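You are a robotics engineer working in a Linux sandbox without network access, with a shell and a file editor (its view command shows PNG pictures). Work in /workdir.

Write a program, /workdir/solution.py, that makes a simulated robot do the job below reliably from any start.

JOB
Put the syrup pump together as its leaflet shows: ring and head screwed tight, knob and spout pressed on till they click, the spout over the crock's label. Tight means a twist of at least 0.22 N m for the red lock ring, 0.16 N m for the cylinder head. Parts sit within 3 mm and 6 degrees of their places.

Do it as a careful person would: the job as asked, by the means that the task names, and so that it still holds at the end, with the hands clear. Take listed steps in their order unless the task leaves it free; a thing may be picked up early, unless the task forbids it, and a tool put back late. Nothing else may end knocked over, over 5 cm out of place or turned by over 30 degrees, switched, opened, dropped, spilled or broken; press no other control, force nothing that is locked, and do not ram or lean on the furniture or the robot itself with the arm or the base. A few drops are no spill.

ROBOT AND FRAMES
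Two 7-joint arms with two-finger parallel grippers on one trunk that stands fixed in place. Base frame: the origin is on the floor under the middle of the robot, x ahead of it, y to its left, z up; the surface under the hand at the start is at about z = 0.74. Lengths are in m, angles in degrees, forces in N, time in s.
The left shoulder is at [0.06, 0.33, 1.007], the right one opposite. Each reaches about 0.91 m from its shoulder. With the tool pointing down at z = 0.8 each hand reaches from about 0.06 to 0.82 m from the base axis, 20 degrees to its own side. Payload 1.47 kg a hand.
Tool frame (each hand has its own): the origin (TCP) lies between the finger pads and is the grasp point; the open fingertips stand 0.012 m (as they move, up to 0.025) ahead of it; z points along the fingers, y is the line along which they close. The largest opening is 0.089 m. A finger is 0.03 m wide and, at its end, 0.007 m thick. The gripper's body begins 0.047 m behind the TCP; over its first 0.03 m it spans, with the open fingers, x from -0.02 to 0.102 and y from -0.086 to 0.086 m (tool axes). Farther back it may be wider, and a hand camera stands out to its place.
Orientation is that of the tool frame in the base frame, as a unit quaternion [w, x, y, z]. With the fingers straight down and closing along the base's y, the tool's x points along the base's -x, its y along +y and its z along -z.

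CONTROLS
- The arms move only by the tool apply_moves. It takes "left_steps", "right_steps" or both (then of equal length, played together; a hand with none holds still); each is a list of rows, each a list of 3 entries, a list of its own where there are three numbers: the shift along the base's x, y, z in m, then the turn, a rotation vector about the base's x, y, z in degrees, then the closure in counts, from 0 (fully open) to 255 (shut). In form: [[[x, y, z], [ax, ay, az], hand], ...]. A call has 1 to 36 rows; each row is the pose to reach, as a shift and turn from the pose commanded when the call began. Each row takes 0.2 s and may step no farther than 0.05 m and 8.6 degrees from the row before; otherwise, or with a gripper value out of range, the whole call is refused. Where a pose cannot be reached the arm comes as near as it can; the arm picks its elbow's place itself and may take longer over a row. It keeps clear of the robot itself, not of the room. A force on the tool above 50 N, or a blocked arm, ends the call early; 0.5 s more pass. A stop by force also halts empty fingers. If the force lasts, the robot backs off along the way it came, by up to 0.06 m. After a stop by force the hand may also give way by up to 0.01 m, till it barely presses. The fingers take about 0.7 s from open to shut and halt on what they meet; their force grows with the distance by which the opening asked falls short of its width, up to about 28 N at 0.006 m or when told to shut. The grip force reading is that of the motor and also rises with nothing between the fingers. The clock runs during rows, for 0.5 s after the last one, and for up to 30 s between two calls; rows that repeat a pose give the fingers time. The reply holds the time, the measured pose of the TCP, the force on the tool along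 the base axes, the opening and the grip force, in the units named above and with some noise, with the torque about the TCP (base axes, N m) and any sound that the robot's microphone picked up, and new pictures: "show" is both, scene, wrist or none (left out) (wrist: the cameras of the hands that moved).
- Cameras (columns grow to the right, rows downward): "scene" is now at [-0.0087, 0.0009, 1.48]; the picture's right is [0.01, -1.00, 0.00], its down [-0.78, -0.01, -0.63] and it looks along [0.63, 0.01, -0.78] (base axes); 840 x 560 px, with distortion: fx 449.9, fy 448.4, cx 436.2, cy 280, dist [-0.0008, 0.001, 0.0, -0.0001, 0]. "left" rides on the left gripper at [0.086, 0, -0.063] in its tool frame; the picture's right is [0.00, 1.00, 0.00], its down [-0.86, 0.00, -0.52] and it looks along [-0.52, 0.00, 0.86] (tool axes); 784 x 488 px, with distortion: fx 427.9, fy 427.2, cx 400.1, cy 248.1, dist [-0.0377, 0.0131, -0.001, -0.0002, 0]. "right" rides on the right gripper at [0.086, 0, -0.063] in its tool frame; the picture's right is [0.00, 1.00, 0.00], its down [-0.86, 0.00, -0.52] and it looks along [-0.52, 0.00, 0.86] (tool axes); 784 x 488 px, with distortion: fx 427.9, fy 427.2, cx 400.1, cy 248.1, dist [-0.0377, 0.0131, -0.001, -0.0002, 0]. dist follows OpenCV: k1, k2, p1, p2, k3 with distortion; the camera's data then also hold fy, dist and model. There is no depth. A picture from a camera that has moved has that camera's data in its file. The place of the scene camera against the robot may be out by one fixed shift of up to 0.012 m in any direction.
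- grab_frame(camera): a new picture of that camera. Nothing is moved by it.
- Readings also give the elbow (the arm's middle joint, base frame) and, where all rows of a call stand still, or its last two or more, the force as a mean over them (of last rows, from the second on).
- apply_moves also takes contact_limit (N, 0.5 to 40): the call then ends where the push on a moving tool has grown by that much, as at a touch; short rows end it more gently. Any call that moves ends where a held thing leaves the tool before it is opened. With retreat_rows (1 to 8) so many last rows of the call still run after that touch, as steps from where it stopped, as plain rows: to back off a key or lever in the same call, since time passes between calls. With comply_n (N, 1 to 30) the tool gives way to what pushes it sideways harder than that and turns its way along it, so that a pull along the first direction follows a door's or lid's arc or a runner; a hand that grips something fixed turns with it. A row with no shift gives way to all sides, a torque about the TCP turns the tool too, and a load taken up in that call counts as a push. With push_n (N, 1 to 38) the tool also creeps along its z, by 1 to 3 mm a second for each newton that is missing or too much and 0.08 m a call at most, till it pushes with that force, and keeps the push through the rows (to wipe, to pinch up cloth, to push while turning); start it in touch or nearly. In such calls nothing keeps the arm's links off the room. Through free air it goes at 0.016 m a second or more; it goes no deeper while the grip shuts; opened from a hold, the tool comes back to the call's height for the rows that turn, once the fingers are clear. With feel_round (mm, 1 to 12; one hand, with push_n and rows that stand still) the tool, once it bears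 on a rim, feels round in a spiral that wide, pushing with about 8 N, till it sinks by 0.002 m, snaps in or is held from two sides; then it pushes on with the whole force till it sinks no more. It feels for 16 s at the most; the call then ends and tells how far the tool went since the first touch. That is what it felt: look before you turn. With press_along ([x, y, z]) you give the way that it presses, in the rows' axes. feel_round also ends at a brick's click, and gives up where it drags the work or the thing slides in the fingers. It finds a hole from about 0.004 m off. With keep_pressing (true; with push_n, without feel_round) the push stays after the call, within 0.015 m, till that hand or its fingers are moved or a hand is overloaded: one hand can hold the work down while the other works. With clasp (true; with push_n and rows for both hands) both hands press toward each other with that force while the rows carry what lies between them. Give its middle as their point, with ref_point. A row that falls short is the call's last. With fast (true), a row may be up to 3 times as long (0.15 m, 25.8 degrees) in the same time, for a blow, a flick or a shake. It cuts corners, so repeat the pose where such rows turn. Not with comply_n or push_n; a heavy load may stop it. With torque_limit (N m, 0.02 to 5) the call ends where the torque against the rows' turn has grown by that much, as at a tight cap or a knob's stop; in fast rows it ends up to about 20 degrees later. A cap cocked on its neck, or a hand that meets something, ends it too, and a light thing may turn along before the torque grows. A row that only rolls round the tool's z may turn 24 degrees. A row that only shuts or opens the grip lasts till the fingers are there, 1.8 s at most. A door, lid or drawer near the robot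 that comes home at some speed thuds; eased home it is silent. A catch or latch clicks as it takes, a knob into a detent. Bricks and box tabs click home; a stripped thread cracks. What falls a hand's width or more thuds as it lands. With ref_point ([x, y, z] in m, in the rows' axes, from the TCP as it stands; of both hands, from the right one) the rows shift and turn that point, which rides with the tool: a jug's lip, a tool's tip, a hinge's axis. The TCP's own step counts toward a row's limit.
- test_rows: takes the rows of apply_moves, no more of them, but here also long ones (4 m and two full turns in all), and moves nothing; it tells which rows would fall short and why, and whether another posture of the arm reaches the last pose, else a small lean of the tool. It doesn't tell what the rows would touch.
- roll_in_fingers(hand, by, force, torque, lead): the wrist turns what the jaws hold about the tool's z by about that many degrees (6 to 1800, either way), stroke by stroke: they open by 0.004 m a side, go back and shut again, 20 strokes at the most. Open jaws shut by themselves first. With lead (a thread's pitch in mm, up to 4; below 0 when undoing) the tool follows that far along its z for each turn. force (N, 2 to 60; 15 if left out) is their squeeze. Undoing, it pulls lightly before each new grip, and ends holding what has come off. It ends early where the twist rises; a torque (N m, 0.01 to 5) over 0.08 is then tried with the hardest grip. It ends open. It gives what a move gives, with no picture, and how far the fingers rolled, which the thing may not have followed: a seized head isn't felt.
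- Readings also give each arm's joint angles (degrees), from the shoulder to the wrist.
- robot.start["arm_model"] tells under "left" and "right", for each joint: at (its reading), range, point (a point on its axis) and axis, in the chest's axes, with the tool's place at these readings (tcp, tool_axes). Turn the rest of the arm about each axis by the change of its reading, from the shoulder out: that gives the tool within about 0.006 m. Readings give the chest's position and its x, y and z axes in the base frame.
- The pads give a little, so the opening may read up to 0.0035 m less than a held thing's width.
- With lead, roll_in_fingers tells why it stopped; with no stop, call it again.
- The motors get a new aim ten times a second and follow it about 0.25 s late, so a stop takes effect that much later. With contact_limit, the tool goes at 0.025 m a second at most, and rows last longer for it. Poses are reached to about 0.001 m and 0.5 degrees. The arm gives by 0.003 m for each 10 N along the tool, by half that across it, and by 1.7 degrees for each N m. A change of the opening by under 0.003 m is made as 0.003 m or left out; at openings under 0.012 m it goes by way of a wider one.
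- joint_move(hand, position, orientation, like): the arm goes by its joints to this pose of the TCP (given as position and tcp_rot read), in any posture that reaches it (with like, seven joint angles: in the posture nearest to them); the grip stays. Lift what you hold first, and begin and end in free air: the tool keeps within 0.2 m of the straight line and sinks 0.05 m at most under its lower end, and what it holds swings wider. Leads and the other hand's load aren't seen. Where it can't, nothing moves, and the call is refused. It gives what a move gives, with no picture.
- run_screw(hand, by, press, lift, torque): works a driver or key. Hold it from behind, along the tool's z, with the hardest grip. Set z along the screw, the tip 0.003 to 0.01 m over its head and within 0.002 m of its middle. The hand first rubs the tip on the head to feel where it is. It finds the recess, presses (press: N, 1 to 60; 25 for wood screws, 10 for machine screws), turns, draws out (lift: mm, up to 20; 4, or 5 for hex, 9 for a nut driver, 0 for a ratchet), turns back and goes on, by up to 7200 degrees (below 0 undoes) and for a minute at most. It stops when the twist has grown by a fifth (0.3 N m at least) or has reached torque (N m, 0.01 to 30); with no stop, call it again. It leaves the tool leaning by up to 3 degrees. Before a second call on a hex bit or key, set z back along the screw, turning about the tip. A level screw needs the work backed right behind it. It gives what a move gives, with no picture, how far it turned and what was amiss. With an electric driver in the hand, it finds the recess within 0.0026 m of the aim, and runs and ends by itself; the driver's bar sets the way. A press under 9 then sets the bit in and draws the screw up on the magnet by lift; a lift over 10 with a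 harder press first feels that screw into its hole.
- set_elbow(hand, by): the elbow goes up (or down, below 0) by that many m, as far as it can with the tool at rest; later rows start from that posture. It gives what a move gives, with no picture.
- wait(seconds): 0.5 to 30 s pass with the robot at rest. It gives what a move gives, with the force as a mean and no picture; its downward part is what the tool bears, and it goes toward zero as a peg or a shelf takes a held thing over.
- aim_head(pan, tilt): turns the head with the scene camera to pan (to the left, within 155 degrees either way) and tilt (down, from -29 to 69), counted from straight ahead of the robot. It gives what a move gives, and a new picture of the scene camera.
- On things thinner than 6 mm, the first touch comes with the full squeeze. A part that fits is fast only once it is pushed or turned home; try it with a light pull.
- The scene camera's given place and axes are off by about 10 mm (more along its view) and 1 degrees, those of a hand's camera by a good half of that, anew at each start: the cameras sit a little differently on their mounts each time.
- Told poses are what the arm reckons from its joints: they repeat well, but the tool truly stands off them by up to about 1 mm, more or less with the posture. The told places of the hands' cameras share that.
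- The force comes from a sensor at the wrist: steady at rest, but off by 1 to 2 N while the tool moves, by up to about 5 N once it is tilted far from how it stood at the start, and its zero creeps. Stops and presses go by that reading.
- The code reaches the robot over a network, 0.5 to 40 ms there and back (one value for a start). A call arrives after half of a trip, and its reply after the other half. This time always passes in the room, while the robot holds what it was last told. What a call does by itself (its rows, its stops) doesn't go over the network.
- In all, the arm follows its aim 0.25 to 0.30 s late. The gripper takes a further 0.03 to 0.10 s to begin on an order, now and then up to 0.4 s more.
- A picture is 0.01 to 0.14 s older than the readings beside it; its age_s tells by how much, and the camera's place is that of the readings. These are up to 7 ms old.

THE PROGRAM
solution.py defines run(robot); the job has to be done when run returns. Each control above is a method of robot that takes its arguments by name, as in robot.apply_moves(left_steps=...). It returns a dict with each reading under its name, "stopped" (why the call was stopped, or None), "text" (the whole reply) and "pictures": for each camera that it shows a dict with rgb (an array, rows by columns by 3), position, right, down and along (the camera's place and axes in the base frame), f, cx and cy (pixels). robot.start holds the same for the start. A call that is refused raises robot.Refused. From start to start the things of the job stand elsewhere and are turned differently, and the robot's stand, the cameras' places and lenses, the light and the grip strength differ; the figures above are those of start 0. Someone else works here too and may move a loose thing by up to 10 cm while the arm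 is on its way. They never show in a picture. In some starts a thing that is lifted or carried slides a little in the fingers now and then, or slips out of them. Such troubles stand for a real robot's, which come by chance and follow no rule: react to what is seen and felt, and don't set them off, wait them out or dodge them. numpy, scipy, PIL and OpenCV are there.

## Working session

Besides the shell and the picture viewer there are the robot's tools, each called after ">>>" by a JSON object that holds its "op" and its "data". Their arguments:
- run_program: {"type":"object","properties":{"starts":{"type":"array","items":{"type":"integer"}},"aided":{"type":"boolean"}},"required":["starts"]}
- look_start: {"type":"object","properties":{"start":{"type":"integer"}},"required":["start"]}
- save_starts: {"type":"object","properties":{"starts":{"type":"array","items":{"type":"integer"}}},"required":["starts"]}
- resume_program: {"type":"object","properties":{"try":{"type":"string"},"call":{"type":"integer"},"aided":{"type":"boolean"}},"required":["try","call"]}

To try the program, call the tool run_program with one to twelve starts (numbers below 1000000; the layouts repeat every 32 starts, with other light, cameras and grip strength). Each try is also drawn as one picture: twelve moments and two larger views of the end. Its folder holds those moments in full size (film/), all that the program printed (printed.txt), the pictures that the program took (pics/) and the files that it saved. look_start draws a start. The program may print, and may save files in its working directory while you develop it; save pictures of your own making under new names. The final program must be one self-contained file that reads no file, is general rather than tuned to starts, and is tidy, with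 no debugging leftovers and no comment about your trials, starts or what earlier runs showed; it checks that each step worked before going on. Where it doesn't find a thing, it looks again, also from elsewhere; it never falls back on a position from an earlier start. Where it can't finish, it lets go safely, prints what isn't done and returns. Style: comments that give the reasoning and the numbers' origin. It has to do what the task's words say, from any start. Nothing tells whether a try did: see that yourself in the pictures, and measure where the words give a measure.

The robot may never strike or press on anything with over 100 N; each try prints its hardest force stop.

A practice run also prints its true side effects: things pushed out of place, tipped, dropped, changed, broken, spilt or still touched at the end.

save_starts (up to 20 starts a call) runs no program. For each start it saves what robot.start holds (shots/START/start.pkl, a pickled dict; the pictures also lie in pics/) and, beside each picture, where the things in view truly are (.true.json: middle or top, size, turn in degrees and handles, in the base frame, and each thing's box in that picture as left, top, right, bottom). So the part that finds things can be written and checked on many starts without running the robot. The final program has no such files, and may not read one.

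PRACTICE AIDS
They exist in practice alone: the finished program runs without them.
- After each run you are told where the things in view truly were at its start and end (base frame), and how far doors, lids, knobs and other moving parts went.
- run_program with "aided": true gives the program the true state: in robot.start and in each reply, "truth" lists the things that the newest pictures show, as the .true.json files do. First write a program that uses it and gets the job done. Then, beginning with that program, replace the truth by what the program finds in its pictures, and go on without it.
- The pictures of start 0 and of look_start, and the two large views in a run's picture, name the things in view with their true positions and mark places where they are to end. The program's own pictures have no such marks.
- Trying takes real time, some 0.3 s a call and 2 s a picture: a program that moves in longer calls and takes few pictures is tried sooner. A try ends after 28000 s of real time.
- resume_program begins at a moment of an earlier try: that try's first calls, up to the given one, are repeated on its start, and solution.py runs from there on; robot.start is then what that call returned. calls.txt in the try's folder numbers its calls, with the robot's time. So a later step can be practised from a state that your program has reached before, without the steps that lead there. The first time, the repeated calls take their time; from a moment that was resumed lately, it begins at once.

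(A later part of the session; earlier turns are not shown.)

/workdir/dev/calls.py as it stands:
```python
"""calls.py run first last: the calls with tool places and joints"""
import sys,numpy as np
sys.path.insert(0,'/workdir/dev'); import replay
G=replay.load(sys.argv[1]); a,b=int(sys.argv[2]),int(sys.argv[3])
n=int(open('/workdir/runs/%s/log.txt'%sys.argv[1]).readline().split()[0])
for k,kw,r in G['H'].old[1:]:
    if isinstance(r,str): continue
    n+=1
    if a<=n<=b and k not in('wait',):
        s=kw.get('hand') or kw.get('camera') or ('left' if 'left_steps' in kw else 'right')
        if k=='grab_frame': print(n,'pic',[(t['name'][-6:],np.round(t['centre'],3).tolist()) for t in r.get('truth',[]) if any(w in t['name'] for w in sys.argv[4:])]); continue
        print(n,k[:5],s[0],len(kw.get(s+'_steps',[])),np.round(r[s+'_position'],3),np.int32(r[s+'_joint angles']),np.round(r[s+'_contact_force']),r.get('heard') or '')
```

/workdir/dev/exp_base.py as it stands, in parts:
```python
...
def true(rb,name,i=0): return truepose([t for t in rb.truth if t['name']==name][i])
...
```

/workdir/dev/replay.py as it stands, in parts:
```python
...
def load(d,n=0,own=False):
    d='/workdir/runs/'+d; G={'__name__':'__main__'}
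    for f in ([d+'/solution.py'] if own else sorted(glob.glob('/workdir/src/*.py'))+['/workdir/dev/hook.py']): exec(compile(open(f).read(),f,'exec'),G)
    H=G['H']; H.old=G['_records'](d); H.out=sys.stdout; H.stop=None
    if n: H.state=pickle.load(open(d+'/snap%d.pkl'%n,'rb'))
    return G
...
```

```bash
cd /workdir && awk '$1>=611 && $1<=640' runs/031_start78/log.txt | cut -c1-200 | uniq | awk '!s[$3 $4 $5 $6]++' | head -30; echo; awk '$1>=700 && $1<=750' runs/031_start81/log.txt | cut -c1-200 | awk '!s[$3 $4 $5 $6]++' | head -30
```

```text
624 1050s/193   find crock m0.38 [0.527 0.051 0.79 ] hd174.6 ln0.0 err[ 1.   1.1 -0. ] true hd175 ln0
624 1050s/193 == knob
637 1078s/195   find knob m0.58 [ 0.319 -0.179  0.751] hd95.1 ln180.0 err[-1.  -0.7 -2.8] true hd-171 ln180
637 1078s/197   plan none
637 1078s/197   bearing w22 6.0 right pad[ 0.  0. 13.] pick hd-5 ln0 place hd-5 ln0
637 1078s/282   plan w40 2.2 right pad[ 0.  0. 12.] pick hd-180 ln7 place hd-65 ln7
637 1078s/306   plan w40 5.7 right pad[ 0. -0. 21.] pick hd-90 ln38 place hd-50 ln15
637 1078s/318   plan w40 5.4 right pad[ 0.  0. 12.] pick hd180 ln7 place hd-65 ln60
637 1078s/324   plan w40 6.2 left pad[ 0. -0. 12.] pick hd-135 ln7 place hd55 ln60
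637 1078s/332   plan w40 15.2 right pad[ 5.  0. 21.] pick hd90 ln37 place hd-50 ln90
637 1078s/336   plan w40 3.8 right pad[-0.  0. 12.] pick hd135 ln23 place hd-50 ln30
637 1078s/340   plan w40 4.0 right pad[-0.  0. 12.] pick hd180 ln23 place hd-50 ln30
637 1078s/350   plan w40 8.3 right pad[ 0.  0. 17.] pick hd90 ln45 place hd-65 ln45
637 1078s/356   plan w40 10.1 right pad[ 5. -0. 12.] pick hd-45 ln0 place hd-50 ln90
637 1078s/363   plan w40 13.5 right pad[ 5.  0. 17.] pick hd-0 ln15 place hd-65 ln105
637 1078s/369   plan w40 12.8 right pad[ 0.  0. 12.] pick hd45 ln15 place hd-65 ln105
637 1078s/377   plan w40 6.7 right pad[ 0.  0. 12.] pick hd-45 ln30 place hd-65 ln60
637 1078s/380   plan w40 7.1 left pad[ 0. -0. 12.] pick hd-0 ln30 place hd55 ln60
637 1078s/383   plan w40 7.3 right pad[ 0.  0. 12.] pick hd45 ln30 place hd-65 ln60
637 1078s/398 TROUBLE knob no hand can get at it @ assemble take approach make_plan

709 1142s/201   measure crock m0.49 [0.498 0.115 0.79 ] hd-178.2 ln0.0 err[-1.9  1.8  0.1] true hd-178 ln0
709 1142s/201     fit inspect m0.59 [0.3 0.3 0. ] [ 0.1  0.1 -0.1]
709 1142s/201     evidence 1.00
709 1142s/201 DONE knob [0.538 0.116 0.936] hd-178.2 ln0.0 err[ 0.1  0.1 -0.5] true hd-150 ln0
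709 1142s/201 == spout
709 1142s/201   plan none
709 1142s/202   bearing w22 6.2 left pad[-0.  0. 13.] pick hd2 ln15 place hd2 ln15
709 1142s/223   plan w30 12.4 left pad[-5. -0. 18.] pick hd-90 ln63 place hd-88 ln45
709 1142s/225   plan w30 14.3 left pad[ 0. -0. 18.] pick hd135 ln33 place hd92 ln75
709 1142s/233   plan w30 13.6 left pad[-5. -0. 18.] pick hd45 ln63 place hd92 ln45
709 1142s/234   plan w30 24.6 left pad[-12.  -0.  18.] pick hd-90 ln3 place hd92 ln105
709 1142s/235   plan w30 23.5 left pad[-12.  -0.  18.] pick hd-45 ln3 place hd92 ln105
709 1142s/237   plan w30 17.6 left pad[ 0. -0. 18.] pick hd45 ln33 place hd-88 ln75
709 1142s/237 TROUBLE spout no hand can get at it @ assemble take approach make_plan
724 1192s/250   find crock m0.49 [0.498 0.115 0.79 ] hd-178.4 ln0.0 err[-2.   1.8 -0.1] true hd-178 ln0
738 1224s/252   find spout m0.54 [ 0.489 -0.215  0.756] hd63.8 ln111.6 err[-1.3  0.6 -2. ] true hd-143 ln112
738 1224s/253   plan w30 25.0 right pad[-5.  0. 22.] pick hd-22 ln25 place hd92 ln90
738 1224s/254   bearing w22 6.2 right pad[-0.  0. 13.] pick hd2 ln15 place hd2 ln15
746 1262s/279   measure spout m0.55 [ 0.488 -0.215  0.757] hd63.9 ln112.1 err[-1.8  1.  -0.7] true hd-143 ln112
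746 1262s/283   plan w30 13.4 left pad[-5. -0. 18.] pick hd-90 ln63 place hd-88 ln45
746 1262s/284   plan w30 14.4 left pad[ 0. -0. 18.] pick hd135 ln33 place hd92 ln75
746 1262s/290   plan w30 13.8 left pad[-5. -0. 18.] pick hd45 ln63 place hd92 ln45
746 1262s/291   plan w30 24.4 left pad[-12.  -0.  18.] pick hd-45 ln3 place hd92 ln105
746 1262s/292   plan w30 24.2 left pad[-12.  -0.  18.] pick hd-0 ln3 place hd92 ln105
746 1262s/292   plan w30 18.2 left pad[-5.  0. 18.] pick hd45 ln18 place hd-88 ln90
```

```bash
cd /workdir && cat dev/pics.py; ls runs/031_start81 | head -30; python dev/pics.py 031_start81 738 746 0.9 2; awk '$1>=746 && $1<=930' runs/031_start81/log.txt | cut -c1-200 | grep -v "plan w30 [12][0-9].[0-9] left" | head -50
```

```text
"""pics.py run first last [scale] [cols]: the hand pictures between two log call numbers -> dev/a.png"""
import sys,glob,cv2,numpy as np,pickle
sys.path.insert(0,'/workdir/dev'); import replay
G=replay.load(sys.argv[1]); a,b=int(sys.argv[2]),int(sys.argv[3]); sc=float(sys.argv[4]) if len(sys.argv)>4 else .6; cols=int(sys.argv[5]) if len(sys.argv)>5 else 3
n=int(open('/workdir/runs/%s/log.txt'%sys.argv[1]).readline().split()[0]); ims=[]
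for k,kw,r in G['H'].old[1:]:
    if isinstance(r,str): continue
    n+=1
    if k=='grab_frame' and a<=n<=b:
        im=cv2.resize(cv2.imread(r['pictures'][kw['camera']]['file']),None,fx=sc,fy=sc,interpolation=cv2.INTER_AREA); cv2.putText(im,str(n),(4,16),0,.5,(0,255,255)); ims.append(im)
cols=min(cols,len(ims)); ims+=[ims[0]*0]*(-len(ims)%cols)
cv2.imwrite('/workdir/dev/a.png',np.vstack([np.hstack(ims[i:i+cols]) for i in range(0,len(ims),cols)]))
calls.txt
film
film.png
log.txt
pics
printed.txt
rec.pkl
snap133.pkl
snap191.pkl
snap297.pkl
snap334.pkl
snap372.pkl
snap409.pkl
snap450.pkl
snap565.pkl
snap607.pkl
snap649.pkl
snap709.pkl
snap86.pkl
snap90.pkl
snap929.pkl
snap931.pkl
solution.py
746 1262s/279   measure spout m0.55 [ 0.488 -0.215  0.757] hd63.9 ln112.1 err[-1.8  1.  -0.7] true hd-143 ln112
746 1262s/280   plan none
746 1262s/283   plan none
746 1262s/284   plan none
746 1262s/291   plan none
746 1262s/292   plan none
746 1262s/292   plan none
746 1262s/292   plan none
746 1262s/292 TROUBLE spout no hand can get at it @ assemble take approach make_plan
764 1300s/297   find crock m0.49 [0.498 0.115 0.79 ] hd-178.3 ln0.0 err[-2.1  1.8  0.5] true hd-178 ln0
764 1300s/297 == spout
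778 1324s/299   find spout m0.51 [ 0.489 -0.215  0.756] hd63.8 ln111.9 err[-1.4  0.5 -1.7] true hd-143 ln112
778 1324s/300   plan w30 22.3 right pad[ 0. -0. 22.] pick hd-18 ln39 place hd92 ln75
778 1324s/301   bearing w22 6.2 right pad[-0.  0. 13.] pick hd2 ln15 place hd2 ln15
778 1324s/317   plan w30 22.3 right pad[ 0. -0. 22.] pick hd-18 ln39 place hd92 ln75
786 1353s/317   measure spout m0.52 [ 0.488 -0.215  0.757] hd63.7 ln112.5 err[-1.9  1.1 -0.9] true hd-143 ln112
786 1353s/318   plan none
786 1353s/321   plan none
786 1353s/323   plan none
786 1353s/329   plan none
786 1353s/330   plan none
786 1353s/331   plan none
786 1353s/332   plan none
786 1353s/332 TROUBLE spout no hand can get at it @ assemble take approach make_plan
804 1394s/336   find crock m0.48 [0.498 0.115 0.79 ] hd-178.4 ln0.0 err[-2.1  1.8  0.2] true hd-178 ln0
804 1394s/336 == spout
818 1418s/338   find spout m0.52 [ 0.489 -0.215  0.756] hd63.7 ln111.8 err[-1.3  0.6 -1.9] true hd-143 ln112
818 1418s/338   plan w30 25.0 right pad[-5.  0. 22.] pick hd-22 ln25 place hd92 ln90
818 1418s/339   bearing w22 6.2 right pad[-0.  0. 13.] pick hd2 ln15 place hd2 ln15
818 1418s/355   plan w30 25.0 right pad[-5.  0. 22.] pick hd-22 ln25 place hd92 ln90
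826 1447s/356   measure spout m0.53 [ 0.488 -0.215  0.757] hd63.7 ln112.2 err[-2.   1.1 -1.1] true hd-143 ln112
826 1447s/356   plan none
826 1447s/359   plan none
826 1447s/360   plan none
826 1447s/366   plan none
826 1447s/368   plan none
826 1447s/368   plan none
826 1447s/369   plan none
826 1447s/369 TROUBLE spout no hand can get at it @ assemble take approach make_plan
844 1486s/374   find crock m0.47 [0.498 0.115 0.79 ] hd-178.4 ln0.0 err[-2.1  1.7  0. ] true hd-178 ln0
844 1486s/374 == spout
858 1509s/376   find spout m0.47 [ 0.488 -0.215  0.754] hd64.4 ln111.6 err[-1.5  0.9 -4.2] true hd-143 ln112
858 1509s/377   plan w30 22.0 right pad[ 0. -0. 22.] pick hd-20 ln37 place hd92 ln75
858 1509s/378   bearing w22 6.2 right pad[-0.  0. 13.] pick hd2 ln15 place hd2 ln15
858 1509s/404   plan w30 22.0 right pad[ 0. -0. 22.] pick hd-20 ln37 place hd92 ln75
866 1549s/404   measure spout m0.45 [ 0.488 -0.215  0.757] hd63.7 ln108.0 err[-1.7  1.4 -1.3] true hd-143 ln112
866 1549s/405   plan none
866 1549s/407   plan none
866 1549s/408   plan none
866 1549s/412   plan none
```

View /workdir/dev/a.png

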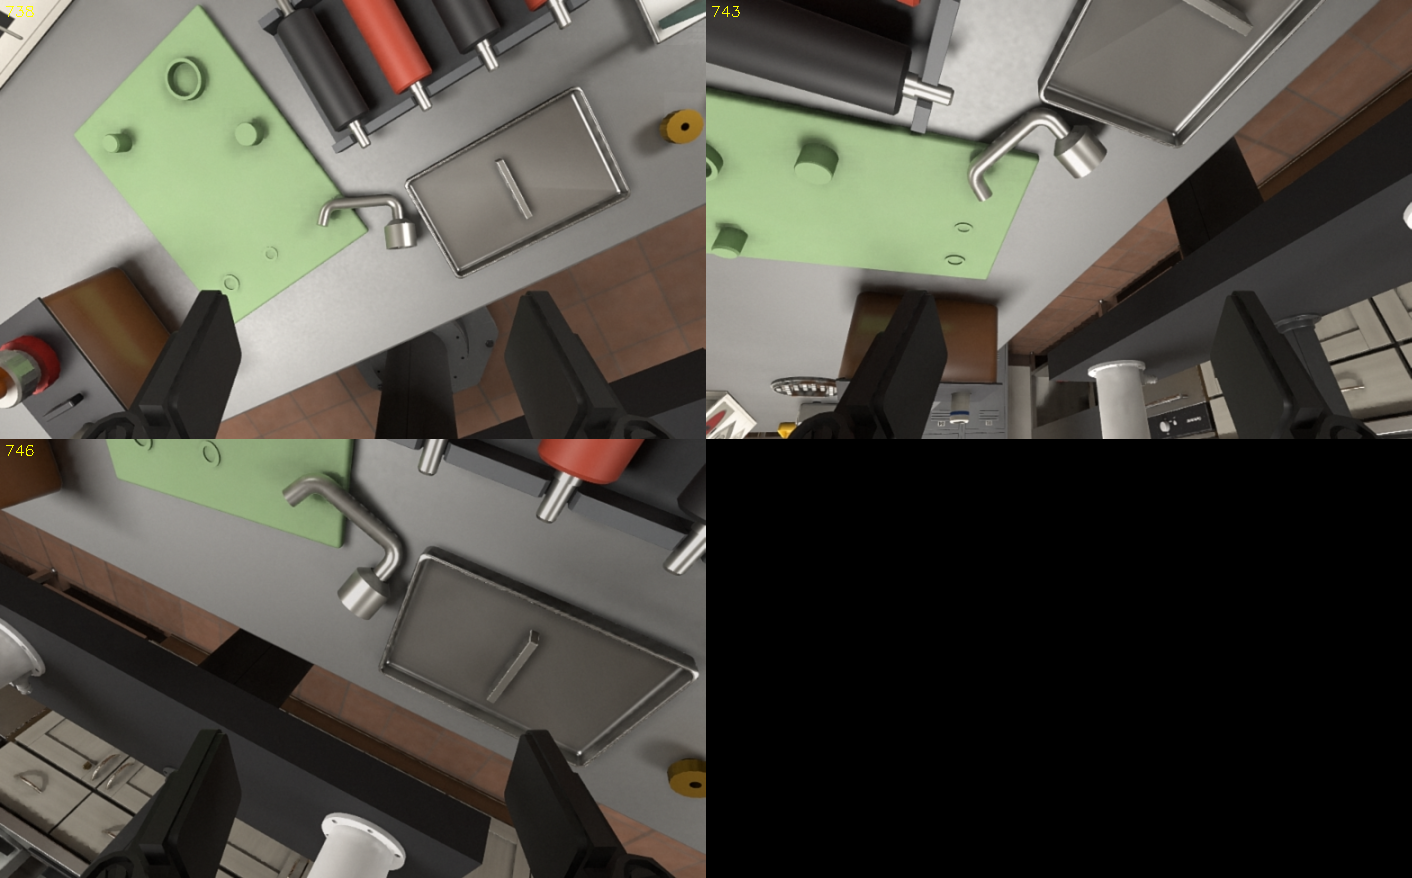

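```bash
cd /workdir && grep -H "slipped out" runs/*/log.txt | cut -c1-170; ls -d runs/0[23]* | wc -l; grep -l "DONE spout" runs/*/log.txt | wc -l; grep -h "measure plunger" runs/*/log.txt | grep -v "ln[0-2]$" | cut -c1-150 | tail -8; cat src/35_search.py
```

```text
runs/023_start19/log.txt:93 162s/52 TROUBLE pump body it slipped out of the fingers @ assemble:1966 put_on:1789 look_closely:1429 go:1357 move:1286 follow:1280 act:1265
runs/023_start9/log.txt:135 215s/55 TROUBLE cover it slipped out of the fingers @ assemble:1965 take:1731 move:1286 follow:1280 act:1265
runs/030_start41/log.txt:139 239s/81 TROUBLE cover it slipped out of the fingers @ assemble put_on aim locate recover search_for look_from go swing_over
runs/031_start78/log.txt:610 1030s/182 TROUBLE knob it slipped out of the fingers @ assemble put_on aim look_closely go
runs/031_start85/log.txt:117 200s/92 TROUBLE cover it slipped out of the fingers @ assemble put_on aim look_closely go swing_over
runs/031_start85/log.txt:668 1077s/164 TROUBLE knob it slipped out of the fingers @ assemble take move
runs/031_start86/log.txt:118 208s/94 TROUBLE cover it slipped out of the fingers @ assemble put_on aim look_closely go
53
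30
1102 1728s/278   measure plunger m0.19 [ 0.828 -0.22   0.785] hd3.0 ln39.4 err[241.3  65.6   5.1] true hd-50 ln51
1150 1798s/290   measure plunger m0.20 [ 0.829 -0.22   0.784] hd3.8 ln36.8 err[241.7  65.6   3.6] true hd-50 ln51
1197 1864s/300   measure plunger m0.20 [ 0.826 -0.213  0.783] hd5.7 ln30.3 err[239.3  72.6   2.7] true hd-50 ln51
1210 1885s/304   measure plunger m0.18 [ 0.823 -0.21   0.789] hd7.0 ln29.3 err[235.9  76.5   8.7] true hd-50 ln51
1327 2075s/338   measure plunger m0.22 [ 0.827 -0.212  0.786] hd6.9 ln29.7 err[240.   73.5   5.9] true hd-50 ln51
695 1101s/167   measure plunger m0.57 [ 0.516 -0.096  0.798] hd-103.3 ln5.1 err[-0.2  0.4  2.2] true hd-67 ln5
364 624s/144   measure plunger m0.47 [ 0.586 -0.287  0.779] hd-88.4 ln50.4 err[-0.9 -1.  -0.8] true hd-50 ln51
393 638s/125   measure plunger m0.57 [ 0.517 -0.096  0.796] hd-106.7 ln5.2 err[0.6 0.2 0.3] true hd-67 ln5
# ---------------------------------------------------------------------------------------------
# Finding things whose place isn't known
# ---------------------------------------------------------------------------------------------

TABLE = 0.74

# Colours as ranges of hue (degrees), saturation and brightness (the table's is 1).
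RED = (-20, 14), (0.28, 1), (0.3, 9)
ORANGE = (14, 40), (0.4, 1), (0.45, 9)
BROWN = (10, 36), (0.35, 1), (0.1, 1.6)
YELLOW = (36, 66), (0.33, 1), (0.5, 9)
GREEN = (70, 140), (0.09, 1), (0.3, 9)
BLUE = (195, 245), (0.22, 1), (0.08, 9)
BLACK = (0, 360), (0, 0.25), (0, 0.72)
GREY = (0, 360), (0, 0.2), (0.35, 9)
ANY = (0, 360), (0, 1), (0, 9)


def fibonacci_sphere(count):
    height = np.linspace(-1, 1, count)
    return turn(Z, 137.5 * np.arange(count)) @ X * np.sqrt(1 - height ** 2)[:, None] \
        + np.outer(height, Z)


@lru_cache(16)
class Pattern:
    """A shape's outline as seen from all round, thinned to a few points for a quick search.

    After them comes the place of the seal, should it wear one.
    """

    SIDES = fibonacci_sphere(160)
    POINTS = 32

    def __init__(self, shape):
        outlines = []
        for side in self.SIDES:
            rows = shape.edges(shape.middle + 0.4 * side)
            run = np.cumsum(rows[:, 6] * norm(np.cross(rows[:, 3:6], side)))
            shares = (np.arange(self.POINTS) + 0.5) / self.POINTS
            rows = rows[np.searchsorted(run, shares * run[-1]), :6]
            outlines.append([*rows, [*SEAL.mean(0), *Z]])
        outlines = np.array(outlines, np.float32)
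        self.points, self.directions = outlines[..., :3] - shape.middle, outlines[..., 3:6]

    def offsets(self, view, middle, rotations):
        """For each rotation: the outline's pixels from the middle's, and each edge's bearing."""
        side = np.argmax((view.eye - middle) @ rotations @ self.SIDES.T, 1)
        back = np.swapaxes(rotations, 1, 2)
        points = middle + self.points[side] @ back
        pixels = view.project(points)
        run = view.project(points + self.directions[side] @ back * MM) - pixels
        bearing = np.round(np.arctan2(run[..., 0], -run[..., 1]) / np.pi * BEARINGS) % BEARINGS
        bearing[:, -1] = BEARINGS
        return pixels - view.project(middle), bearing.astype(np.int32)


def attitudes(shape, leans, round_part):
    """Rotations for each lean, in steps that move no point by more than 8 mm."""
    found = []
    for tilt in leans:
        swing = shape.reach * (np.sin(np.radians(abs(tilt))) if round_part else 1)
        yaws = np.linspace(0, 360, 2 * int(np.pi * swing / (8 * MM) + 0.5) or 1, endpoint=False)
        found.append(turn(Z, yaws) @ turn(X, tilt))
    return np.concatenate(found)


def edge_votes(view, colour, scale, margin):
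    """For each bearing and pixel (at half size): how clear an edge of that colour runs near by.

    Edges that cross it count against it, so that clutter doesn't match every outline. What the
    view doesn't show, and a margin round the picture, count neither for nor against. One more
    layer counts against places that have no blue within a seal's radius.
    """
    radius = 1.5 * MM * scale
    near = cv2.dilate(view.coloured(colour), disc(2 * radius))[::2, ::2]
    votes = np.array([cv2.GaussianBlur(cv2.dilate(edges * near, disc(radius)), (0, 0), 0.8 * radius)
                      for edges in view.bearings], np.int16)
    votes -= np.roll(votes, BEARINGS // 2, 0) // 2 + 25
    blue = cv2.dilate(view.coloured(BLUE)[::2, ::2], disc(9 * MM * scale))
    votes = np.vstack([votes, [np.where(blue, 0, -100)]]) * view.open[::2, ::2]
    return np.pad(votes.astype(np.int8), [(0, 0), (margin, margin), (margin, margin)])


def search(part, views, ground, odds, low, high, count=10):
    """The likeliest places of a part between two corners of the table, as (votes, rough poses
    there, the likeliest first).

    The part is tried in all its attitudes on a 4 mm grid. Within a tile of the grid it looks
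    much the same, so one set of pixel offsets serves the whole tile. For any places, ground gives
    their heights and odds how much their votes count.
    """
    shape, rotations, size = part.shape, part.attitudes, 16
    lifts = -((shape.skin[::3] - shape.middle) @ rotations[:, 2].T).min(0)
    tile = np.mgrid[:size, :size, :1].reshape(3, -1).T * 4 * MM
    corners = np.mgrid[low[0]:high[0]:size * 4 * MM, low[1]:high[1]:size * 4 * MM, :1]
    cells = corners.reshape(3, -1).T[:, None] + tile
    cells[..., 2] = ground(cells) + lifts.mean()
    scores = np.zeros(cells.shape[:2] + (len(rotations),), np.int16)
    for view in views:
        shown = np.flatnonzero(view.sees(cells).any(1))
        if not len(shown):
            continue
        scales = view.scale(cells[shown].mean(1))
        margin = int(scales.max() * shape.reach) + 2
        votes = edge_votes(view, part.colour, np.median(scales), margin)
        strides = np.array(votes.strides[::-1], np.int32)
        for i in shown:
            middle = cells[i].mean(0)
            offsets, bearing = Pattern(part.sketch or shape).offsets(view, middle, rotations)
            raised = view.project(middle + np.outer(lifts - lifts.mean(), Z)) - view.project(middle)
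            offsets = np.round((offsets + raised[:, None]) / 2).astype(np.int32)
            places = np.round(view.project(cells[i]) / 2).astype(np.int32)
            inside = np.all((places >= 0) & (places < view.bearings.shape[:0:-1]), 1)
            index = np.add.outer((offsets @ strides[:2] + bearing * strides[2]).T,
                                 (places[inside] + margin) @ strides[:2])
            cast = votes.take(index, mode='clip')
            # Where a seal has to show, it weighs as much as a quarter of the outline.
            from_side = abs(unit(view.eye - middle) @ rotations[:, :, 2].T) < 0.75
            seal = cast[-1].T * np.int16(8 * part.sealed * from_side)
            scores[i, inside] += cast[:-1].sum(0, dtype=np.int16).T + seal
    best = (scores.max(2) * odds(cells)).ravel()
    cells, scores = cells.reshape(-1, 3), scores.reshape(-1, len(rotations))
    found = []
    while len(found) < count and best.max() > 0:
        close = np.flatnonzero(norm(cells - cells[np.argmax(best)]) < 0.3 * shape.reach + 5 * MM)
        middles = cells[close[scores[close].argmax(0)]] + np.outer(lifts - lifts.mean(), Z)
        poses = pose(rotations, middles) @ pose(place=-shape.middle)
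        found.append((best.max(), poses[np.argsort(-scores[close].max(0))]))
        best[close], scores[close] = 0, 0
    return found
```

```bash
cd /workdir && cat src/20_shapes.py | sed -n 1,230p
```

```text
# ---------------------------------------------------------------------------------------------
# Solids. Each tells which points it holds, gives points on its skin, and gives the edges that
# an eye sees of it as rows of (point, direction, length). Their sizes are given in mm.
# ---------------------------------------------------------------------------------------------

def edge_rows(points, directions, lengths):
    lengths = np.broadcast_to(lengths, points.shape[:-1])[..., None]
    directions = np.broadcast_to(directions, points.shape)
    return np.concatenate([points, directions, lengths], -1).reshape(-1, 7)


def look_up(grid, low, cell, *places):
    """The values of a grid at places given by their coordinates; beyond it, of its rim."""
    index = [((place - start) / cell + 0.5).astype(int) for place, start in zip(places, low)]
    return grid.take(np.ravel_multi_index(index, grid.shape, mode='clip'))


def spaced(start, end, step):
    """Points spread evenly between two points, at most a step apart."""
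    count = int(norm(end - start) / step) + 1
    return start + np.outer((np.arange(count) + 0.5) / count, end - start)


class Solid:
    @cached_property
    def hull(self):
        skin = self.skin()
        return skin[ConvexHull(skin).vertices]

    @cached_property
    def bounds(self):
        return np.array([self.hull.min(0), self.hull.max(0)])

    def hides(self, points, eye):
        """For each point, whether the solid is in the eye's way, by probing along the ray."""
        rays = eye - points + 1e-9
        near, far = (self.bounds[:, None] - points) / rays
        enter = np.maximum(np.minimum(near, far).max(1), 0)
        leave = np.minimum(np.maximum(near, far).min(1), 1)
        hit = leave > enter
        if hit.any():
            count = int(np.max((leave - enter)[hit] * norm(rays[hit])) / (2 * MM)) + 10
            shares = np.linspace(enter[hit], leave[hit], count)
            probes = points[hit].T[:, None] + shares * rays[hit].T[:, None]
            hit[hit] = self.holds(*probes).any(0)
        return hit


class Turned(Solid):
    """A section (radius, height; anticlockwise) swept round an upright axis.

    With half, it is swept round a rectangle of these half sides instead: a box or a tub.
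    """

    CELL = 0.2 * MM

    def __init__(self, section, at=(0, 0), half=(0, 0)):
        self.section = np.array(section, float) * MM
        self.at, self.half = np.array([*at, 0]) * MM, np.array([*half, 0]) * MM
        along = unit(np.roll(self.section, -1, 0) - self.section)
        before = np.roll(along, 1, 0)
        self.normals = along[:, ::-1] * [1, -1]
        self.convex = before[:, 0] * along[:, 1] > before[:, 1] * along[:, 0]
        self.sharp = angle_between(before, along) > 33  # blunter corners show no clear edge
        self.step = 3 * MM if any(half) else 1.5 * MM
        self.feet, self.outward = self._stations()
        self.low = self.section.min(0) - 2 * self.CELL
        cells = np.round((self.section - self.low) / self.CELL).astype(np.int32)
        mask = cv2.fillPoly(np.zeros(cells.max(0)[::-1] + 3, np.uint8), [cells], 1)
        # Shrunk by 0.4 mm, so that a ray that grazes the skin doesn't count as blocked.
        self.mask = cv2.erode(mask, np.ones((5, 5), np.uint8)).T.copy() > 0

    def _stations(self):
        count = int(np.clip(self.section[:, 0].max() / MM, 6, 18))
        signs = np.array([[1, 1, 0], [-1, 1, 0], [-1, -1, 0], [1, -1, 0], [1, 1, 0]])
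        corners = self.at + signs * self.half
        feet, angles = [], []
        for i in range(4):
            run = list(spaced(corners[i], corners[i + 1], self.step)) if self.half.any() else []
            feet += [corners[i]] * count + run
            angles += list(90 * (i + (np.arange(count) + 0.5) / count)) + [90 * (i + 1)] * len(run)
        return np.array(feet), turn(Z, angles) @ X

    def _swept(self, section):
        return self.feet[:, None] + self.outward[:, None] * section[:, :1] + Z * section[:, 1:]

    def holds(self, x, y, z):
        x = np.maximum(abs(x - self.at[0]) - self.half[0], 0)
        y = np.maximum(abs(y - self.at[1]) - self.half[1], 0)
        return look_up(self.mask, self.low, self.CELL, np.sqrt(x * x + y * y).clip(1 * MM), z)

    def skin(self):
        ends = zip(self.section, np.roll(self.section, -1, 0))
        section = np.vstack([self.section] + [spaced(a, b, 3 * MM) for a, b in ends])
        points = [self._swept(section).reshape(-1, 3)]
        if self.half.any():
            x, y = np.meshgrid(*[np.arange(-h, h, 3 * MM) for h in self.half[:2]])
            flat = np.c_[x.ravel(), y.ravel(), np.zeros(x.size)] + self.at
            points += [flat + z * Z for radius, z in self.section if radius == 0]
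        return np.vstack(points)

    def edges(self, eye):
        corners = self._swept(self.section)
        normals = self.outward[:, None] * self.normals[:, :1] + Z * self.normals[:, 1:]
        facing = np.sum(normals * (eye - corners), -1)
        front, front_before = facing > 0, np.roll(facing > 0, 1, 1)
        shown = ((front != front_before) & self.convex) | (front & front_before & self.sharp)
        shown &= self.section[:, 0] > 0
        lengths = norm(np.roll(corners, 1, 0) - np.roll(corners, -1, 0)) / 2
        rows = [edge_rows(corners, np.cross(Z, self.outward)[:, None], lengths)[shown.ravel()]]
        # Where a face turns away from the eye between two stations, its flank is an outline.
        for i, j in zip(*np.nonzero(front != np.roll(front, 1, 0))):
            share = facing[i, j] / (facing[i, j] - facing[i - 1, j])
            ring = corners[i] + share * (corners[i - 1] - corners[i])
            a, b = ring[j], ring[(j + 1) % len(ring)]
            points = spaced(a, b, self.step)
            rows.append(edge_rows(points, unit(b - a), norm(b - a) / len(points)))
        return np.vstack(rows)


class Pierced(Turned):
    """A plate with round holes, each given as (x, radius)."""

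    def __init__(self, half, thickness, holes):
        super().__init__([(0, 0), (2, 0), (2, thickness), (0, thickness)],
                         half=np.subtract(half, 2))
        self.holes = np.array(holes) * MM
        # A ring lines each hole; its outer corner is buried in the plate and never shows.
        self.linings = [Turned([(r, 0), (r + 4, thickness / 2), (r, thickness)], (x, 0))
                        for x, r in holes]

    def holds(self, x, y, z):
        clear = [(x - at) ** 2 + y ** 2 > (r + 0.4 * MM) ** 2 for at, r in self.holes]
        return super().holds(x, y, z) & np.all(clear, 0)

    def edges(self, eye):
        rims = np.vstack([lining.edges(eye) for lining in self.linings])
        buried = np.isclose(rims[:, 2], self.section[-1, 1] / 2)
        return np.vstack([super().edges(eye), rims[~buried]])


class Tube(Solid):
    """A round bar along a finely divided path."""

    CELL = 0.4 * MM

    def __init__(self, path, radius):
        self.path, self.radius = np.array(path) * MM, radius * MM
        self.steps = np.gradient(self.path, axis=0)
        low, high = self.bounds
        self.mask = np.zeros(np.int32((high - low) / self.CELL) + 2, bool)
        ball = np.argwhere(np.ones((41, 41, 41))) - 20
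        ball = ball[norm(ball) < self.radius / self.CELL - 1]
        for a, b in zip(self.path, self.path[1:]):
            for point in spaced(a, b, 1.5 * MM):
                self.mask[tuple((ball + np.int32((point - low) / self.CELL + 0.5)).T)] = True

    def holds(self, x, y, z):
        return look_up(self.mask, self.bounds[0], self.CELL, x, y, z)

    def skin(self):
        spokes = turn(Z, np.arange(0, 360, 30)) @ X * self.radius
        return np.vstack([point + spokes @ turn_onto(Z, step).T
                          for point, step in zip(self.path, self.steps)])

    def edges(self, eye):
        side = unit(np.cross(self.steps, eye - self.path)) * self.radius
        return edge_rows(np.stack([self.path + side, self.path - side]), unit(self.steps),
                         norm(self.steps))


class Ball(Solid):
    """A ball that rests on its frame's origin."""

    CIRCLE = turn(Z, np.arange(0, 360, 9)) @ X

    def __init__(self, radius):
        self.radius = radius * MM
        self.middle = self.radius * Z

    def holds(self, x, y, z):
        return x * x + y * y + (z - self.radius) ** 2 < (0.95 * self.radius) ** 2

    def skin(self):
        return self.middle + self.radius * np.vstack(self.CIRCLE @ turn(X, np.arange(0, 180, 15)))

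    def edges(self, eye):
        toward = unit(eye - self.middle)
        spokes = self.CIRCLE @ turn_onto(Z, toward).T
        return edge_rows(self.middle + self.radius * spokes, np.cross(toward, spokes),
                         2 * np.pi * self.radius / len(spokes))


class Placed(Solid):
    """Another solid, shifted."""

    def __init__(self, solid, place):
        self.solid, self.place = solid, place

    def holds(self, *coordinates):
        return self.solid.holds(*(c - at for c, at in zip(coordinates, self.place)))

    def skin(self):
        return self.solid.skin() + self.place

    def edges(self, eye):
        return self.solid.edges(eye - self.place) + np.r_[self.place, 0, 0, 0, 0]


class Shape:
    """Solids joined into one rigid thing."""

    def __init__(self, *solids):
        self.solids = solids
        skin = np.vstack([solid.skin() for solid in solids])
        self.low, self.high = skin.min(0), skin.max(0)
        self.middle, self.height = (self.low + self.high) / 2, self.high[2]
        self.reach = norm(skin - self.middle).max()
        self.skin = skin[np.unique(np.round(skin / (2 * MM)), axis=0, return_index=True)[1]]
        self.sparse = self.skin[::len(self.skin) // 200 + 1]

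    def hides(self, points, eye):
        """For each point, whether the shape is in the eye's way (both in the shape's frame)."""
        return np.any([solid.hides(points, eye) for solid in self.solids], 0)

    def edges(self, eye):
        rows = np.vstack([solid.edges(eye) for solid in self.solids])
        return rows[~self.hides(rows[:, :3], eye)]
```

```bash
cd /workdir && cat src/30_view.py
```

```text
# ---------------------------------------------------------------------------------------------
# Pictures, and fitting shapes to their edges
# ---------------------------------------------------------------------------------------------

BEARINGS = 8  # directions into which edges are sorted


def told_camera(picture):
    axes = np.transpose([picture['right'], picture['down'], picture['along']])
    return pose(Rotation.from_matrix(axes).as_matrix(), picture['position'])


def sample(image, pixels):
    return cv2.remap(image, pixels.astype(np.float32), None, cv2.INTER_CUBIC)


def disc(radius):
    return cv2.getStructuringElement(cv2.MORPH_ELLIPSE, (2 * int(radius) + 1,) * 2)


class View:
    """A picture, freed of distortion, with the pose of its camera."""

    def __init__(self, picture, camera, tool=None, opening=None, grey=(1, 1, 1)):
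        self.focal = np.array([picture['f'], picture['fy']])
        self.centre = np.array([picture['cx'], picture['cy']])
        lens = np.vstack([np.c_[np.diag(self.focal), self.centre], Z])
        self.rgb = cv2.undistort(picture['rgb'], lens, np.asarray(picture['dist'], float))
        self.camera, self.eye, self.tool, self.grey = camera, camera[:3, 3], tool, np.float32(grey)
        self.open = np.pad(np.ones(np.array(self.rgb.shape[:2]) - 10, np.uint8), 5)
        if tool is not None:
            for box in finger_boxes(opening):
                self.blind(carry(tool, box_corners(box)), 3)

    def from_tool(self):
        """The same view in the frame of the tool, where a held thing stands still."""
        view = copy(self)
        view.camera = inverse(self.tool) @ self.camera
        view.eye = view.camera[:3, 3]
        return view

    def blind(self, points, margin):
        """Leaves out the part of the picture that these points span, and some pixels round it."""
        hull = cv2.convexHull(self.project(points).astype(np.int32))
        cv2.fillConvexPoly(self.open, hull, 0)
        cv2.polylines(self.open, [hull], True, 0, 2 * margin)

    def project(self, points):
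        local = (points - self.eye) @ self.camera[:3, :3]
        return local[..., :2] / np.maximum(local[..., 2:], 0.01) * self.focal + self.centre

    def scale(self, points):
        """Pixels for each metre across the view, at these points."""
        return self.focal[0] / np.maximum((points - self.eye) @ self.camera[:3, 2], 0.01)

    def at(self, image, pixels):
        """The values of an image of this view at the nearest pixels."""
        index = np.clip(pixels + 0.5, 0, np.array(self.open.shape[::-1]) - 1).astype(int)
        return image[index[..., 1], index[..., 0]]

    def sees(self, points, others=()):
        """Which points are in the picture, and hidden by none of the other (shape, pose)."""
        seen = self.at(self.open, self.project(points)) > 0
        for shape, frame in others:
            back = inverse(frame)
            seen[seen] = ~shape.hides(carry(back, points[seen]), carry(back, self.eye))
        return seen

    def across(self, points, directions):
        """The normals, in the picture, of edges that run in these directions."""
        along = self.project(points + directions * 1e-4) - self.project(points)
        return unit(along)[:, ::-1] * [1, -1]

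    def outline(self, shape, frame, others=()):
        """The visible edges of a shape: points, normals in the picture and lengths in pixels."""
        rows = shape.edges(carry(inverse(frame), self.eye))
        rows = rows[self.sees(carry(frame, rows[:, :3]), others)]
        points, directions = carry(frame, rows[:, :3]), rows[:, 3:6] @ frame[:3, :3].T
        ends = self.project(points + directions * rows[:, 6:])
        return points, self.across(points, directions), norm(ends - self.project(points))

    def rates(self, points, normals, about):
        """Pixels that edges move for a turn (degrees) about a point and for a shift (mm)."""
        slope = np.sum(normals * (self.project(points) - self.centre) / self.focal, 1)
        shift = np.c_[normals, -slope] @ self.camera[:3, :3].T * self.scale(points)[:, None]
        return np.c_[np.radians(np.cross(points - about, shift)), shift * MM]

    @cached_property
    def gradient(self):
        """Change per pixel of each colour, to the right and downward.

        The square root evens out the contrast between dark and bright parts of the picture.
        """
        image = np.sqrt(cv2.GaussianBlur(self.rgb.astype(np.float32), (0, 0), 0.7) + 8) * 23
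        return [cv2.Scharr(image, -1, *order) / 32 for order in ((1, 0), (0, 1))]

    @cached_property
    def grain(self):
        """The gradient that noise alone gives; most of any picture is plain surface."""
        return np.quantile(norm(self.gradient[0][::4, ::4]), 0.4) + 0.2

    @cached_property
    def hsv(self):
        """Hue, saturation and brightness, with the camera's colour cast taken out."""
        even = cv2.GaussianBlur(self.rgb, (0, 0), 1) * (self.grey.min() / self.grey)
        return cv2.cvtColor(even.astype(np.uint8), cv2.COLOR_RGB2HSV)

    def coloured(self, colour):
        """Which pixels have a colour."""
        (first, last), saturation, brightness = colour
        table = np.median(self.hsv[::8, ::8, 2])
        low, high = np.c_[[0, 180], np.multiply(saturation, 255), np.multiply(brightness, table)]
        hues = np.uint8((2 * np.arange(256) - first) % 360 <= last - first)
        return cv2.inRange(self.hsv, low, high) & cv2.LUT(self.hsv[..., 0], hues)

    @cached_property
    def bearings(self):
        """For each bearing of an edge, how clearly (0 to 100) one runs there; at half size."""
        right, down = self.gradient
        xx, xy, yy = (np.einsum('ijk,ijk->ij', a, b)
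                      for a, b in ((right, right), (right, down), (down, down)))
        angles = np.linspace(0, np.pi, BEARINGS, endpoint=False, dtype=np.float32)
        across = np.sqrt([abs(xx * c * c + xy * 2 * c * s + yy * s * s)
                          for c, s in zip(np.cos(angles), np.sin(angles))])
        clear = np.maximum(across - 1.5 * np.roll(across, BEARINGS // 2, 0) - 1.5 * self.grain, 0)
        clear = (100 * clear / (clear + 3)).astype(np.uint8)
        return np.array([cv2.dilate(edges, disc(1))[::2, ::2] for edges in clear])

    def crossings(self, points, normals, radius, signs=0):
        """The edges that each normal crosses within a radius, in half-pixel steps along it.

        Gives their exact offsets and how clear they are (0 to 1; 0 where there is none). With
        a sign, only an edge counts that gets brighter that way along the normal.
        """
        offsets = np.arange(-np.ceil(radius) - 0.5, np.ceil(radius) + 0.6, 0.5)
        pixels = self.project(points)[:, None] + offsets[:, None] * normals[:, None]
        right, down = (sample(part, pixels) for part in self.gradient)
        nx, ny = normals.T[..., None, None]
        across = right * nx + down * ny
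        strength = norm(across)
        clear = np.maximum(strength - 1.5 * norm(right * ny - down * nx) - 1.5 * self.grain, 0)
        clear *= across.sum(-1) * np.reshape(signs, (-1, 1)) >= 0
        before, here, after = strength[:, :-2], strength[:, 1:-1], strength[:, 2:]
        peak = (here > before) & (here >= after)
        finer = (before - after) / np.minimum(before - 2 * here + after, -1e-6) / 4
        return offsets[1:-1] + finer * peak, (clear / (clear + 5))[:, 1:-1] * peak

    def edges_near(self, points, normals, radius, signs=0):
        """Offset (pixels) and clearness of the likeliest edge along each normal."""
        offsets, clear = self.crossings(points, normals, radius, signs)
        best = np.arange(len(points)), np.argmax(clear * np.exp(-(offsets / radius) ** 2), 1)
        return offsets[best], clear[best]


def best_step(rates, weights, offsets, clear, stiffness, moved, starts):
    """The change of a pose that brings most of its edges onto crossings, and what it scores.

    Rims and chamfers give parallel edges on which a fit can stick, so it is run from many starts
    at once. They are spread so that they move the edges about as far as crossings are known.
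    """
    count, width = clear.shape
    nearest = ndimage.distance_transform_edt(clear < 0.1, sampling=(width, 1),
                                             return_distances=False, return_indices=True)
    own = nearest[0] == np.arange(count)[:, None]
    offsets, clear = offsets[tuple(nearest)], clear[tuple(nearest)] * own
    squares = (rates[:, :, None] * rates[:, None]).reshape(count, -1)
    mean_square = (weights @ squares).reshape(6, 6) / weights.sum()
    spread = np.linalg.inv(np.diag(stiffness) + mean_square / (width / 12) ** 2)
    steps = np.random.default_rng(0).normal(size=(starts, 6)) @ np.linalg.cholesky(spread).T
    steps[0] = 0
    for tolerance in np.geomspace(max(width / 12, 1), 0.8, 8):
        moves = steps @ rates.T
        at = np.arange(count), np.clip(2 * moves + width / 2, 0, width - 1).astype(int)
        misses = (offsets[at] - moves) ** 2 + tolerance ** 2
        fits = weights * clear[at] * tolerance ** 2 / misses
        scores = fits.sum(1) - (moved + steps) ** 2 @ stiffness
        square = ((fits / misses) @ squares).reshape(-1, 6, 6) + np.diag(stiffness)
        pull = (fits / misses * offsets[at]) @ rates - stiffness * moved
        steps = np.linalg.solve(square, pull[..., None])[..., 0]
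    best = np.argmax(scores)
    return steps[best], fits[best].sum()


def fit(shape, guess, views, slack, reach=6, others=(), axes=np.eye(3), pivot=None):
    """Moves a shape until its edges lie on those of the views. Gives the pose and the match.

    slack is the expected error of the guess about (degrees) and along (mm) the given axes, at
    the pivot; reach is how far (mm) edges are looked for. The match is the share of the outline
    that lies on a clear edge.
    """
    frame, moved, match = guess, np.zeros(6), 0
    stiffness = 1 / np.square(slack, dtype=float)
    for distance, starts in ((reach, 60), (reach / 2, 30), (0.7, 1)):
        about = carry(frame, shape.middle if pivot is None else pivot)
        outlines = [(view, *view.outline(shape, frame, others)) for view in views]
        outlines = [outline for outline in outlines if len(outline[1])]
        if not outlines:
            return guess, 0
        radius = np.clip(max(o[0].scale(about) for o in outlines) * distance * MM, 3, 40)
        # Errors along an edge go together: some 8 pixels of it count as one measurement.
        rows = [(view.rates(points, normals, about) @ np.kron(np.eye(2), axes), lengths / 8,
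                 *view.crossings(points, normals, radius))
                for view, points, normals, lengths in outlines]
        rates, weights, offsets, clear = map(np.concatenate, zip(*rows))
        step, found = best_step(rates, weights, offsets, clear, stiffness, moved, starts)
        moved += step
        frame = shifted(turned(frame, turn(axes @ step[:3], 1), about), axes @ step[3:] * MM)
        match = found / (weights.sum() + 4)
    return frame, match


# The straight edges that outline a finger for its own camera, in mm from the middle of the
# pad's end (x, y outward, z): two ends, and the side on which the background lies.
FINGER_EDGES = np.array([[[15.85, 7.0, -15.0], [15.85, 7.0, -5.0], [1, 1, 0]],
                         [[-14.75, 0.15, -21.0], [-14.75, 0.15, -6.0], [-1, -1, 0]],
                         [[-10.0, 0.2, -1.05], [10.0, 0.2, -1.05], [0, -1, 1]],
                         [[15.3, 2.2, -1.7], [15.3, 6.0, -1.7], [1, 0, 1]],
                         [[7.75, 14.0, -33.0], [7.75, 14.0, -20.0], [1, 1, 0]]]) * MM


def camera_in_tool(shots):
    """Where a hand's camera truly sits, from (picture, opening) of its own black fingers.

    Gives that pose and the share of the fingers' edges that were found where it puts them.
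    """
    count = 12
    line = np.linspace(FINGER_EDGES[:, 0], FINGER_EDGES[:, 1], count, axis=1).reshape(-1, 3)
    directions = np.repeat(unit(FINGER_EDGES[:, 1] - FINGER_EDGES[:, 0]), count, 0)
    outside = np.repeat(FINGER_EDGES[:, 2], count, 0)

    def finger_edges(camera):
        for picture, opening in shots:
            view = View(picture, camera)
            for side in np.array([[1, 1, 1], [1, -1, 1]]):
                points = (line + [0, opening / 2, fingertip(opening)]) * side
                normals = view.across(points, directions * side)
                away = view.project(points + outside * side) - view.project(points)
                yield view, points, normals * np.sign(np.sum(normals * away, 1))[:, None]

    # The camera may be 15 mm off: first try all shifts for dark inside and bright outside.
    shifts = np.mgrid[-18:18:25j, -18:18:25j, -18:18:25j].reshape(3, -1).T * MM
    contrast = 0
    for view, points, normals in finger_edges(CAMERA):
        light = np.log(cv2.GaussianBlur(view.rgb.max(2), (0, 0), 1.5) + 10.0)
        pixels = view.project(points[::2] - shifts[:, None])
        step = view.at(light, pixels + 5 * normals[::2]) - view.at(light, pixels - 5 * normals[::2])
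        contrast = contrast + np.tanh(2 * step).sum(1)
    camera = shifted(CAMERA, shifts[np.argmax(contrast)])
    for radius in (7, 5, 4, 3, 2, 2):
        rows = [np.c_[view.rates(points, normals, camera[:3, 3]),
                      np.transpose(view.edges_near(points, normals, radius, 1))][view.sees(points)]
                for view, points, normals in finger_edges(camera)]
        rates, offsets, clear = np.split(np.vstack(rows), [6, 7], 1)
        weights = clear ** 2 / np.hypot(0.25 * radius, offsets)
        step = -np.linalg.lstsq(rates * weights, offsets * weights, rcond=None)[0][:, 0]
        camera = shifted(turned(camera, turn(step[:3], 1), camera[:3, 3]), step[3:] * MM)
    return camera, np.mean((clear > 0.3) & (abs(offsets) < 0.7))
```

```bash
cd /workdir && export OMP_NUM_THREADS=1 OPENBLAS_NUM_THREADS=1; cat dev/slides.py; python dev/slides.py $(cd runs; ls -d 029* 030* 031*) 2>&1 | cut -c1-200 | head -70
```

```text
import sys,re,glob
for f in sys.argv[1:]:
    out=[]; name=''; prev=None; touched=False
    for l in open('/workdir/runs/%s/log.txt'%f):
        if ' == ' in l: name=l.split('== ')[1].strip(); touched=False
        if 'taken w' in l: t0=float(l.split()[1].split('s')[0])
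        if re.search('touches (ease|feel).* True',l): touched=True
        if 'slipped' in l: out.append('%s OUT'%name)
        if 'fit check_hold' in l:
            v=[float(x) for x in re.findall(r'-?\d+\.\d*',l.split('check_hold')[1])]
            if prev is None: prev=v
            else:
                if v[0]>prev[0]+.1 and not touched and (max(map(abs,v[1:4]))>3.5 or max(map(abs,v[4:]))>2.8): out.append('%s@%s+%.0fs r%.0f z%.1f'%(name,l.split()[0],float(l.split()[1].split('s')[0])-t0,v[2],v[6]))
                prev=None
    print(f,'; '.join(out))
029_start12 
029_start18 
029_start23 
029_start28 pump body@81+16s r-0 z4.1; cover@156+44s r-0 z6.9; cover@180+87s r-2 z3.1
029_start30 
030_start33 
030_start34 
030_start36 
030_start37 large ball@319+16s r-0 z1.8
030_start38 
030_start39 
030_start40 pump body@74+9s r-2 z5.4
030_start41 cover OUT
030_start42 
030_start46 
030_start47 
030_start60 
031_start73 plunger@430+9s r2 z3.0
031_start78 pump body@78+14s r-0 z6.1; knob OUT
031_start79 
031_start80 knob@620+8s r0 z-3.4; knob@624+13s r-0 z-3.6
031_start81 
031_start85 cover OUT; cover@166+17s r-0 z3.0; knob OUT; knob@723+14s r3 z-4.5
031_start86 cover OUT
031_start88 
031_start89 cover@139+15s r2 z3.7; collar@580+10s r1 z-3.6; knob@632+10s r2 z4.1
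031_start90 
031_start91 
031_start93 
```

```bash
cd /workdir && cat dev/sub.py; cp -r src dev/src_v3; python - <<'E'
import json,glob
for s in (20,):
    for f in glob.glob(f'shots/{s}/**/*scene.true.json',recursive=True):
        T=json.load(open(f)); T=T if isinstance(T,list) else T.get('things',T)
        print([ (t['name'],t['tilt'],t['centre']) for t in T if 'plunger' in t['name']])
E
tail -5 runs/023_start19/log.txt | cut -c1-200; python dev/calls.py 023_start19 88 120 "pump body" | cut -c1-120 | head -20; tail -3 runs/030_start41/calls.txt; sed -n 136,143p runs/030_start41/calls.txt | cut -c1-150; ls runs/030_start41/snap*; grep "find cover" runs/030_start41/log.txt | head -4 | cut -c1-170
```

```text
def sub(f,a,b):
    f='/workdir/src/'+f+'.py' if '/' not in f else f
    s=open(f).read(); assert s.count(a)==1,(f,a,s.count(a)); open(f,'w').write(s.replace(a,b))
def between(f,a,b,new):
    f='/workdir/src/'+f+'.py' if '/' not in f else f
    s=open(f).read(); assert s.count(a)==1,(f,a,s.count(a)); i=s.index(a); j=s.index(b,i+1) if b else len(s); open(f,'w').write(s[:i]+new+s[j:])
[('plunger', 97, [0.433, -0.187, 0.75])]
981 1618s/209   find crock m0.41 [0.583 0.123 0.79 ] hd-176.0 ln0.0 err[-2.3 -0.3  0.4] true hd-177 ln0
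981 1618s/215   find crock m0.24 [0.643 0.091 0.79 ] hd-58.7 ln0.0 err[ 58.5 -31.6   0.4] true hd-177 ln0
981 1618s/215     fit confirm m0.53 [-0.3  0.3 -0.4] [ 0.4  0.2 -0.1]
981 1618s/215 DONE spout [0.501 0.117 0.884] hd-175.9 ln0.1 err[-0.3 -0.1 -0.5] true hd-176 ln0
981 1618s/215 == parking
89 pic [('p body', [0.645, 0.255, 0.804])]
90 apply l 1 [0.686 0.258 0.866] [ 5 36  1 82 -1 61 99] [-0.  0.  0.] 
91 apply l 8 [0.686 0.257 0.901] [ 5 34  1 79 -1 65 99] [ 0.  0. -2.] 
92 apply l 3 [0.686 0.258 0.96 ] [ 5 33  1 72  0 74 98] [0. 0. 0.] 
93 apply l 8 [0.682 0.247 0.966] [  6  32   1  72   0  75 100] [ 0. -0.  0.] 
94 apply l 1 [0.682 0.247 0.966] [  6  32   1  72   0  75 100] [ 0. -0.  0.] 
95 apply l 4 [0.682 0.247 1.001] [ 6 32  1 66  0 81 99] [ 0. -0. -0.] 
96 apply l 3 [0.682 0.247 1.031] [ 7 33  1 59  0 86 99] [0. 0. 0.] 
97 apply l 1 [0.682 0.247 1.031] [ 7 33  1 59  0 86 99] [0. 0. 0.] 
98 apply l 5 [0.699 0.276 1.017] [  8  29   1  71 -15  74  73] [ 1. -0.  0.] 
100 pic [('p body', [0.69, 0.243, 0.804])]
101 joint l 0 [0.588 0.211 1.   ] [ 25   2   0 117 -48  53 116] [ 1. -0.  0.] 
103 pic [('p body', [0.69, 0.243, 0.804])]
104 joint l 0 [0.684 0.203 1.015] [ 10  17   1  93  -2  50 -18] [0. 0. 0.] 
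106 pic [('p body', [0.69, 0.243, 0.804])]
107 apply l 1 [0.684 0.203 1.015] [ 10  17   1  93  -2  50 -18] [0. 0. 1.] 
108 apply l 13 [0.726 0.265 0.944] [ 6 38 -8 68 21 70 56] [-0.  0.  0.] 
110 pic [('p body', [0.69, 0.243, 0.804])]
111 apply l 11 [0.724 0.265 0.943] [ 13  40 -20  67  28  73 133] [-0.  0.  0.] 
113 pic [('p body', [0.69, 0.243, 0.804])]
1312 2150.8 s apply_moves
1313 2151.9 s apply_moves
1314 2154.4 s joint_move
136 235.5 s joint_move
137 236.5 s wait
138 236.5 s grab_frame
139 238.7 s joint_move
140 239.7 s apply_moves
141 241.1 s apply_moves
142 242.3 s apply_moves
143 243.7 s apply_moves
runs/030_start41/snap112.pkl
runs/030_start41/snap1311.pkl
runs/030_start41/snap1313.pkl
runs/030_start41/snap61.pkl
runs/030_start41/snap66.pkl
50 69s/26   find cover m0.62 [0.659 0.353 0.747] hd177.7 ln0.0 err[-0.7  0.6 -0.9] true hd178 ln0
161 272s/85   find cover m0.26 [ 0.569 -0.059  0.753] hd17.3 ln0.0 err[-0.3 -2.3 -2.2] true hd-162 ln172
170 287s/88   find cover m0.24 [ 0.57  -0.058  0.756] hd17.2 ln0.0 err[ 1.2 -0.9  1.1] true hd-162 ln172
185 307s/90   find cover m0.13 [ 0.848 -0.069  0.749] hd-84.7 ln0.0 err[279.  -11.7  -6.1] true hd-162 ln172
```

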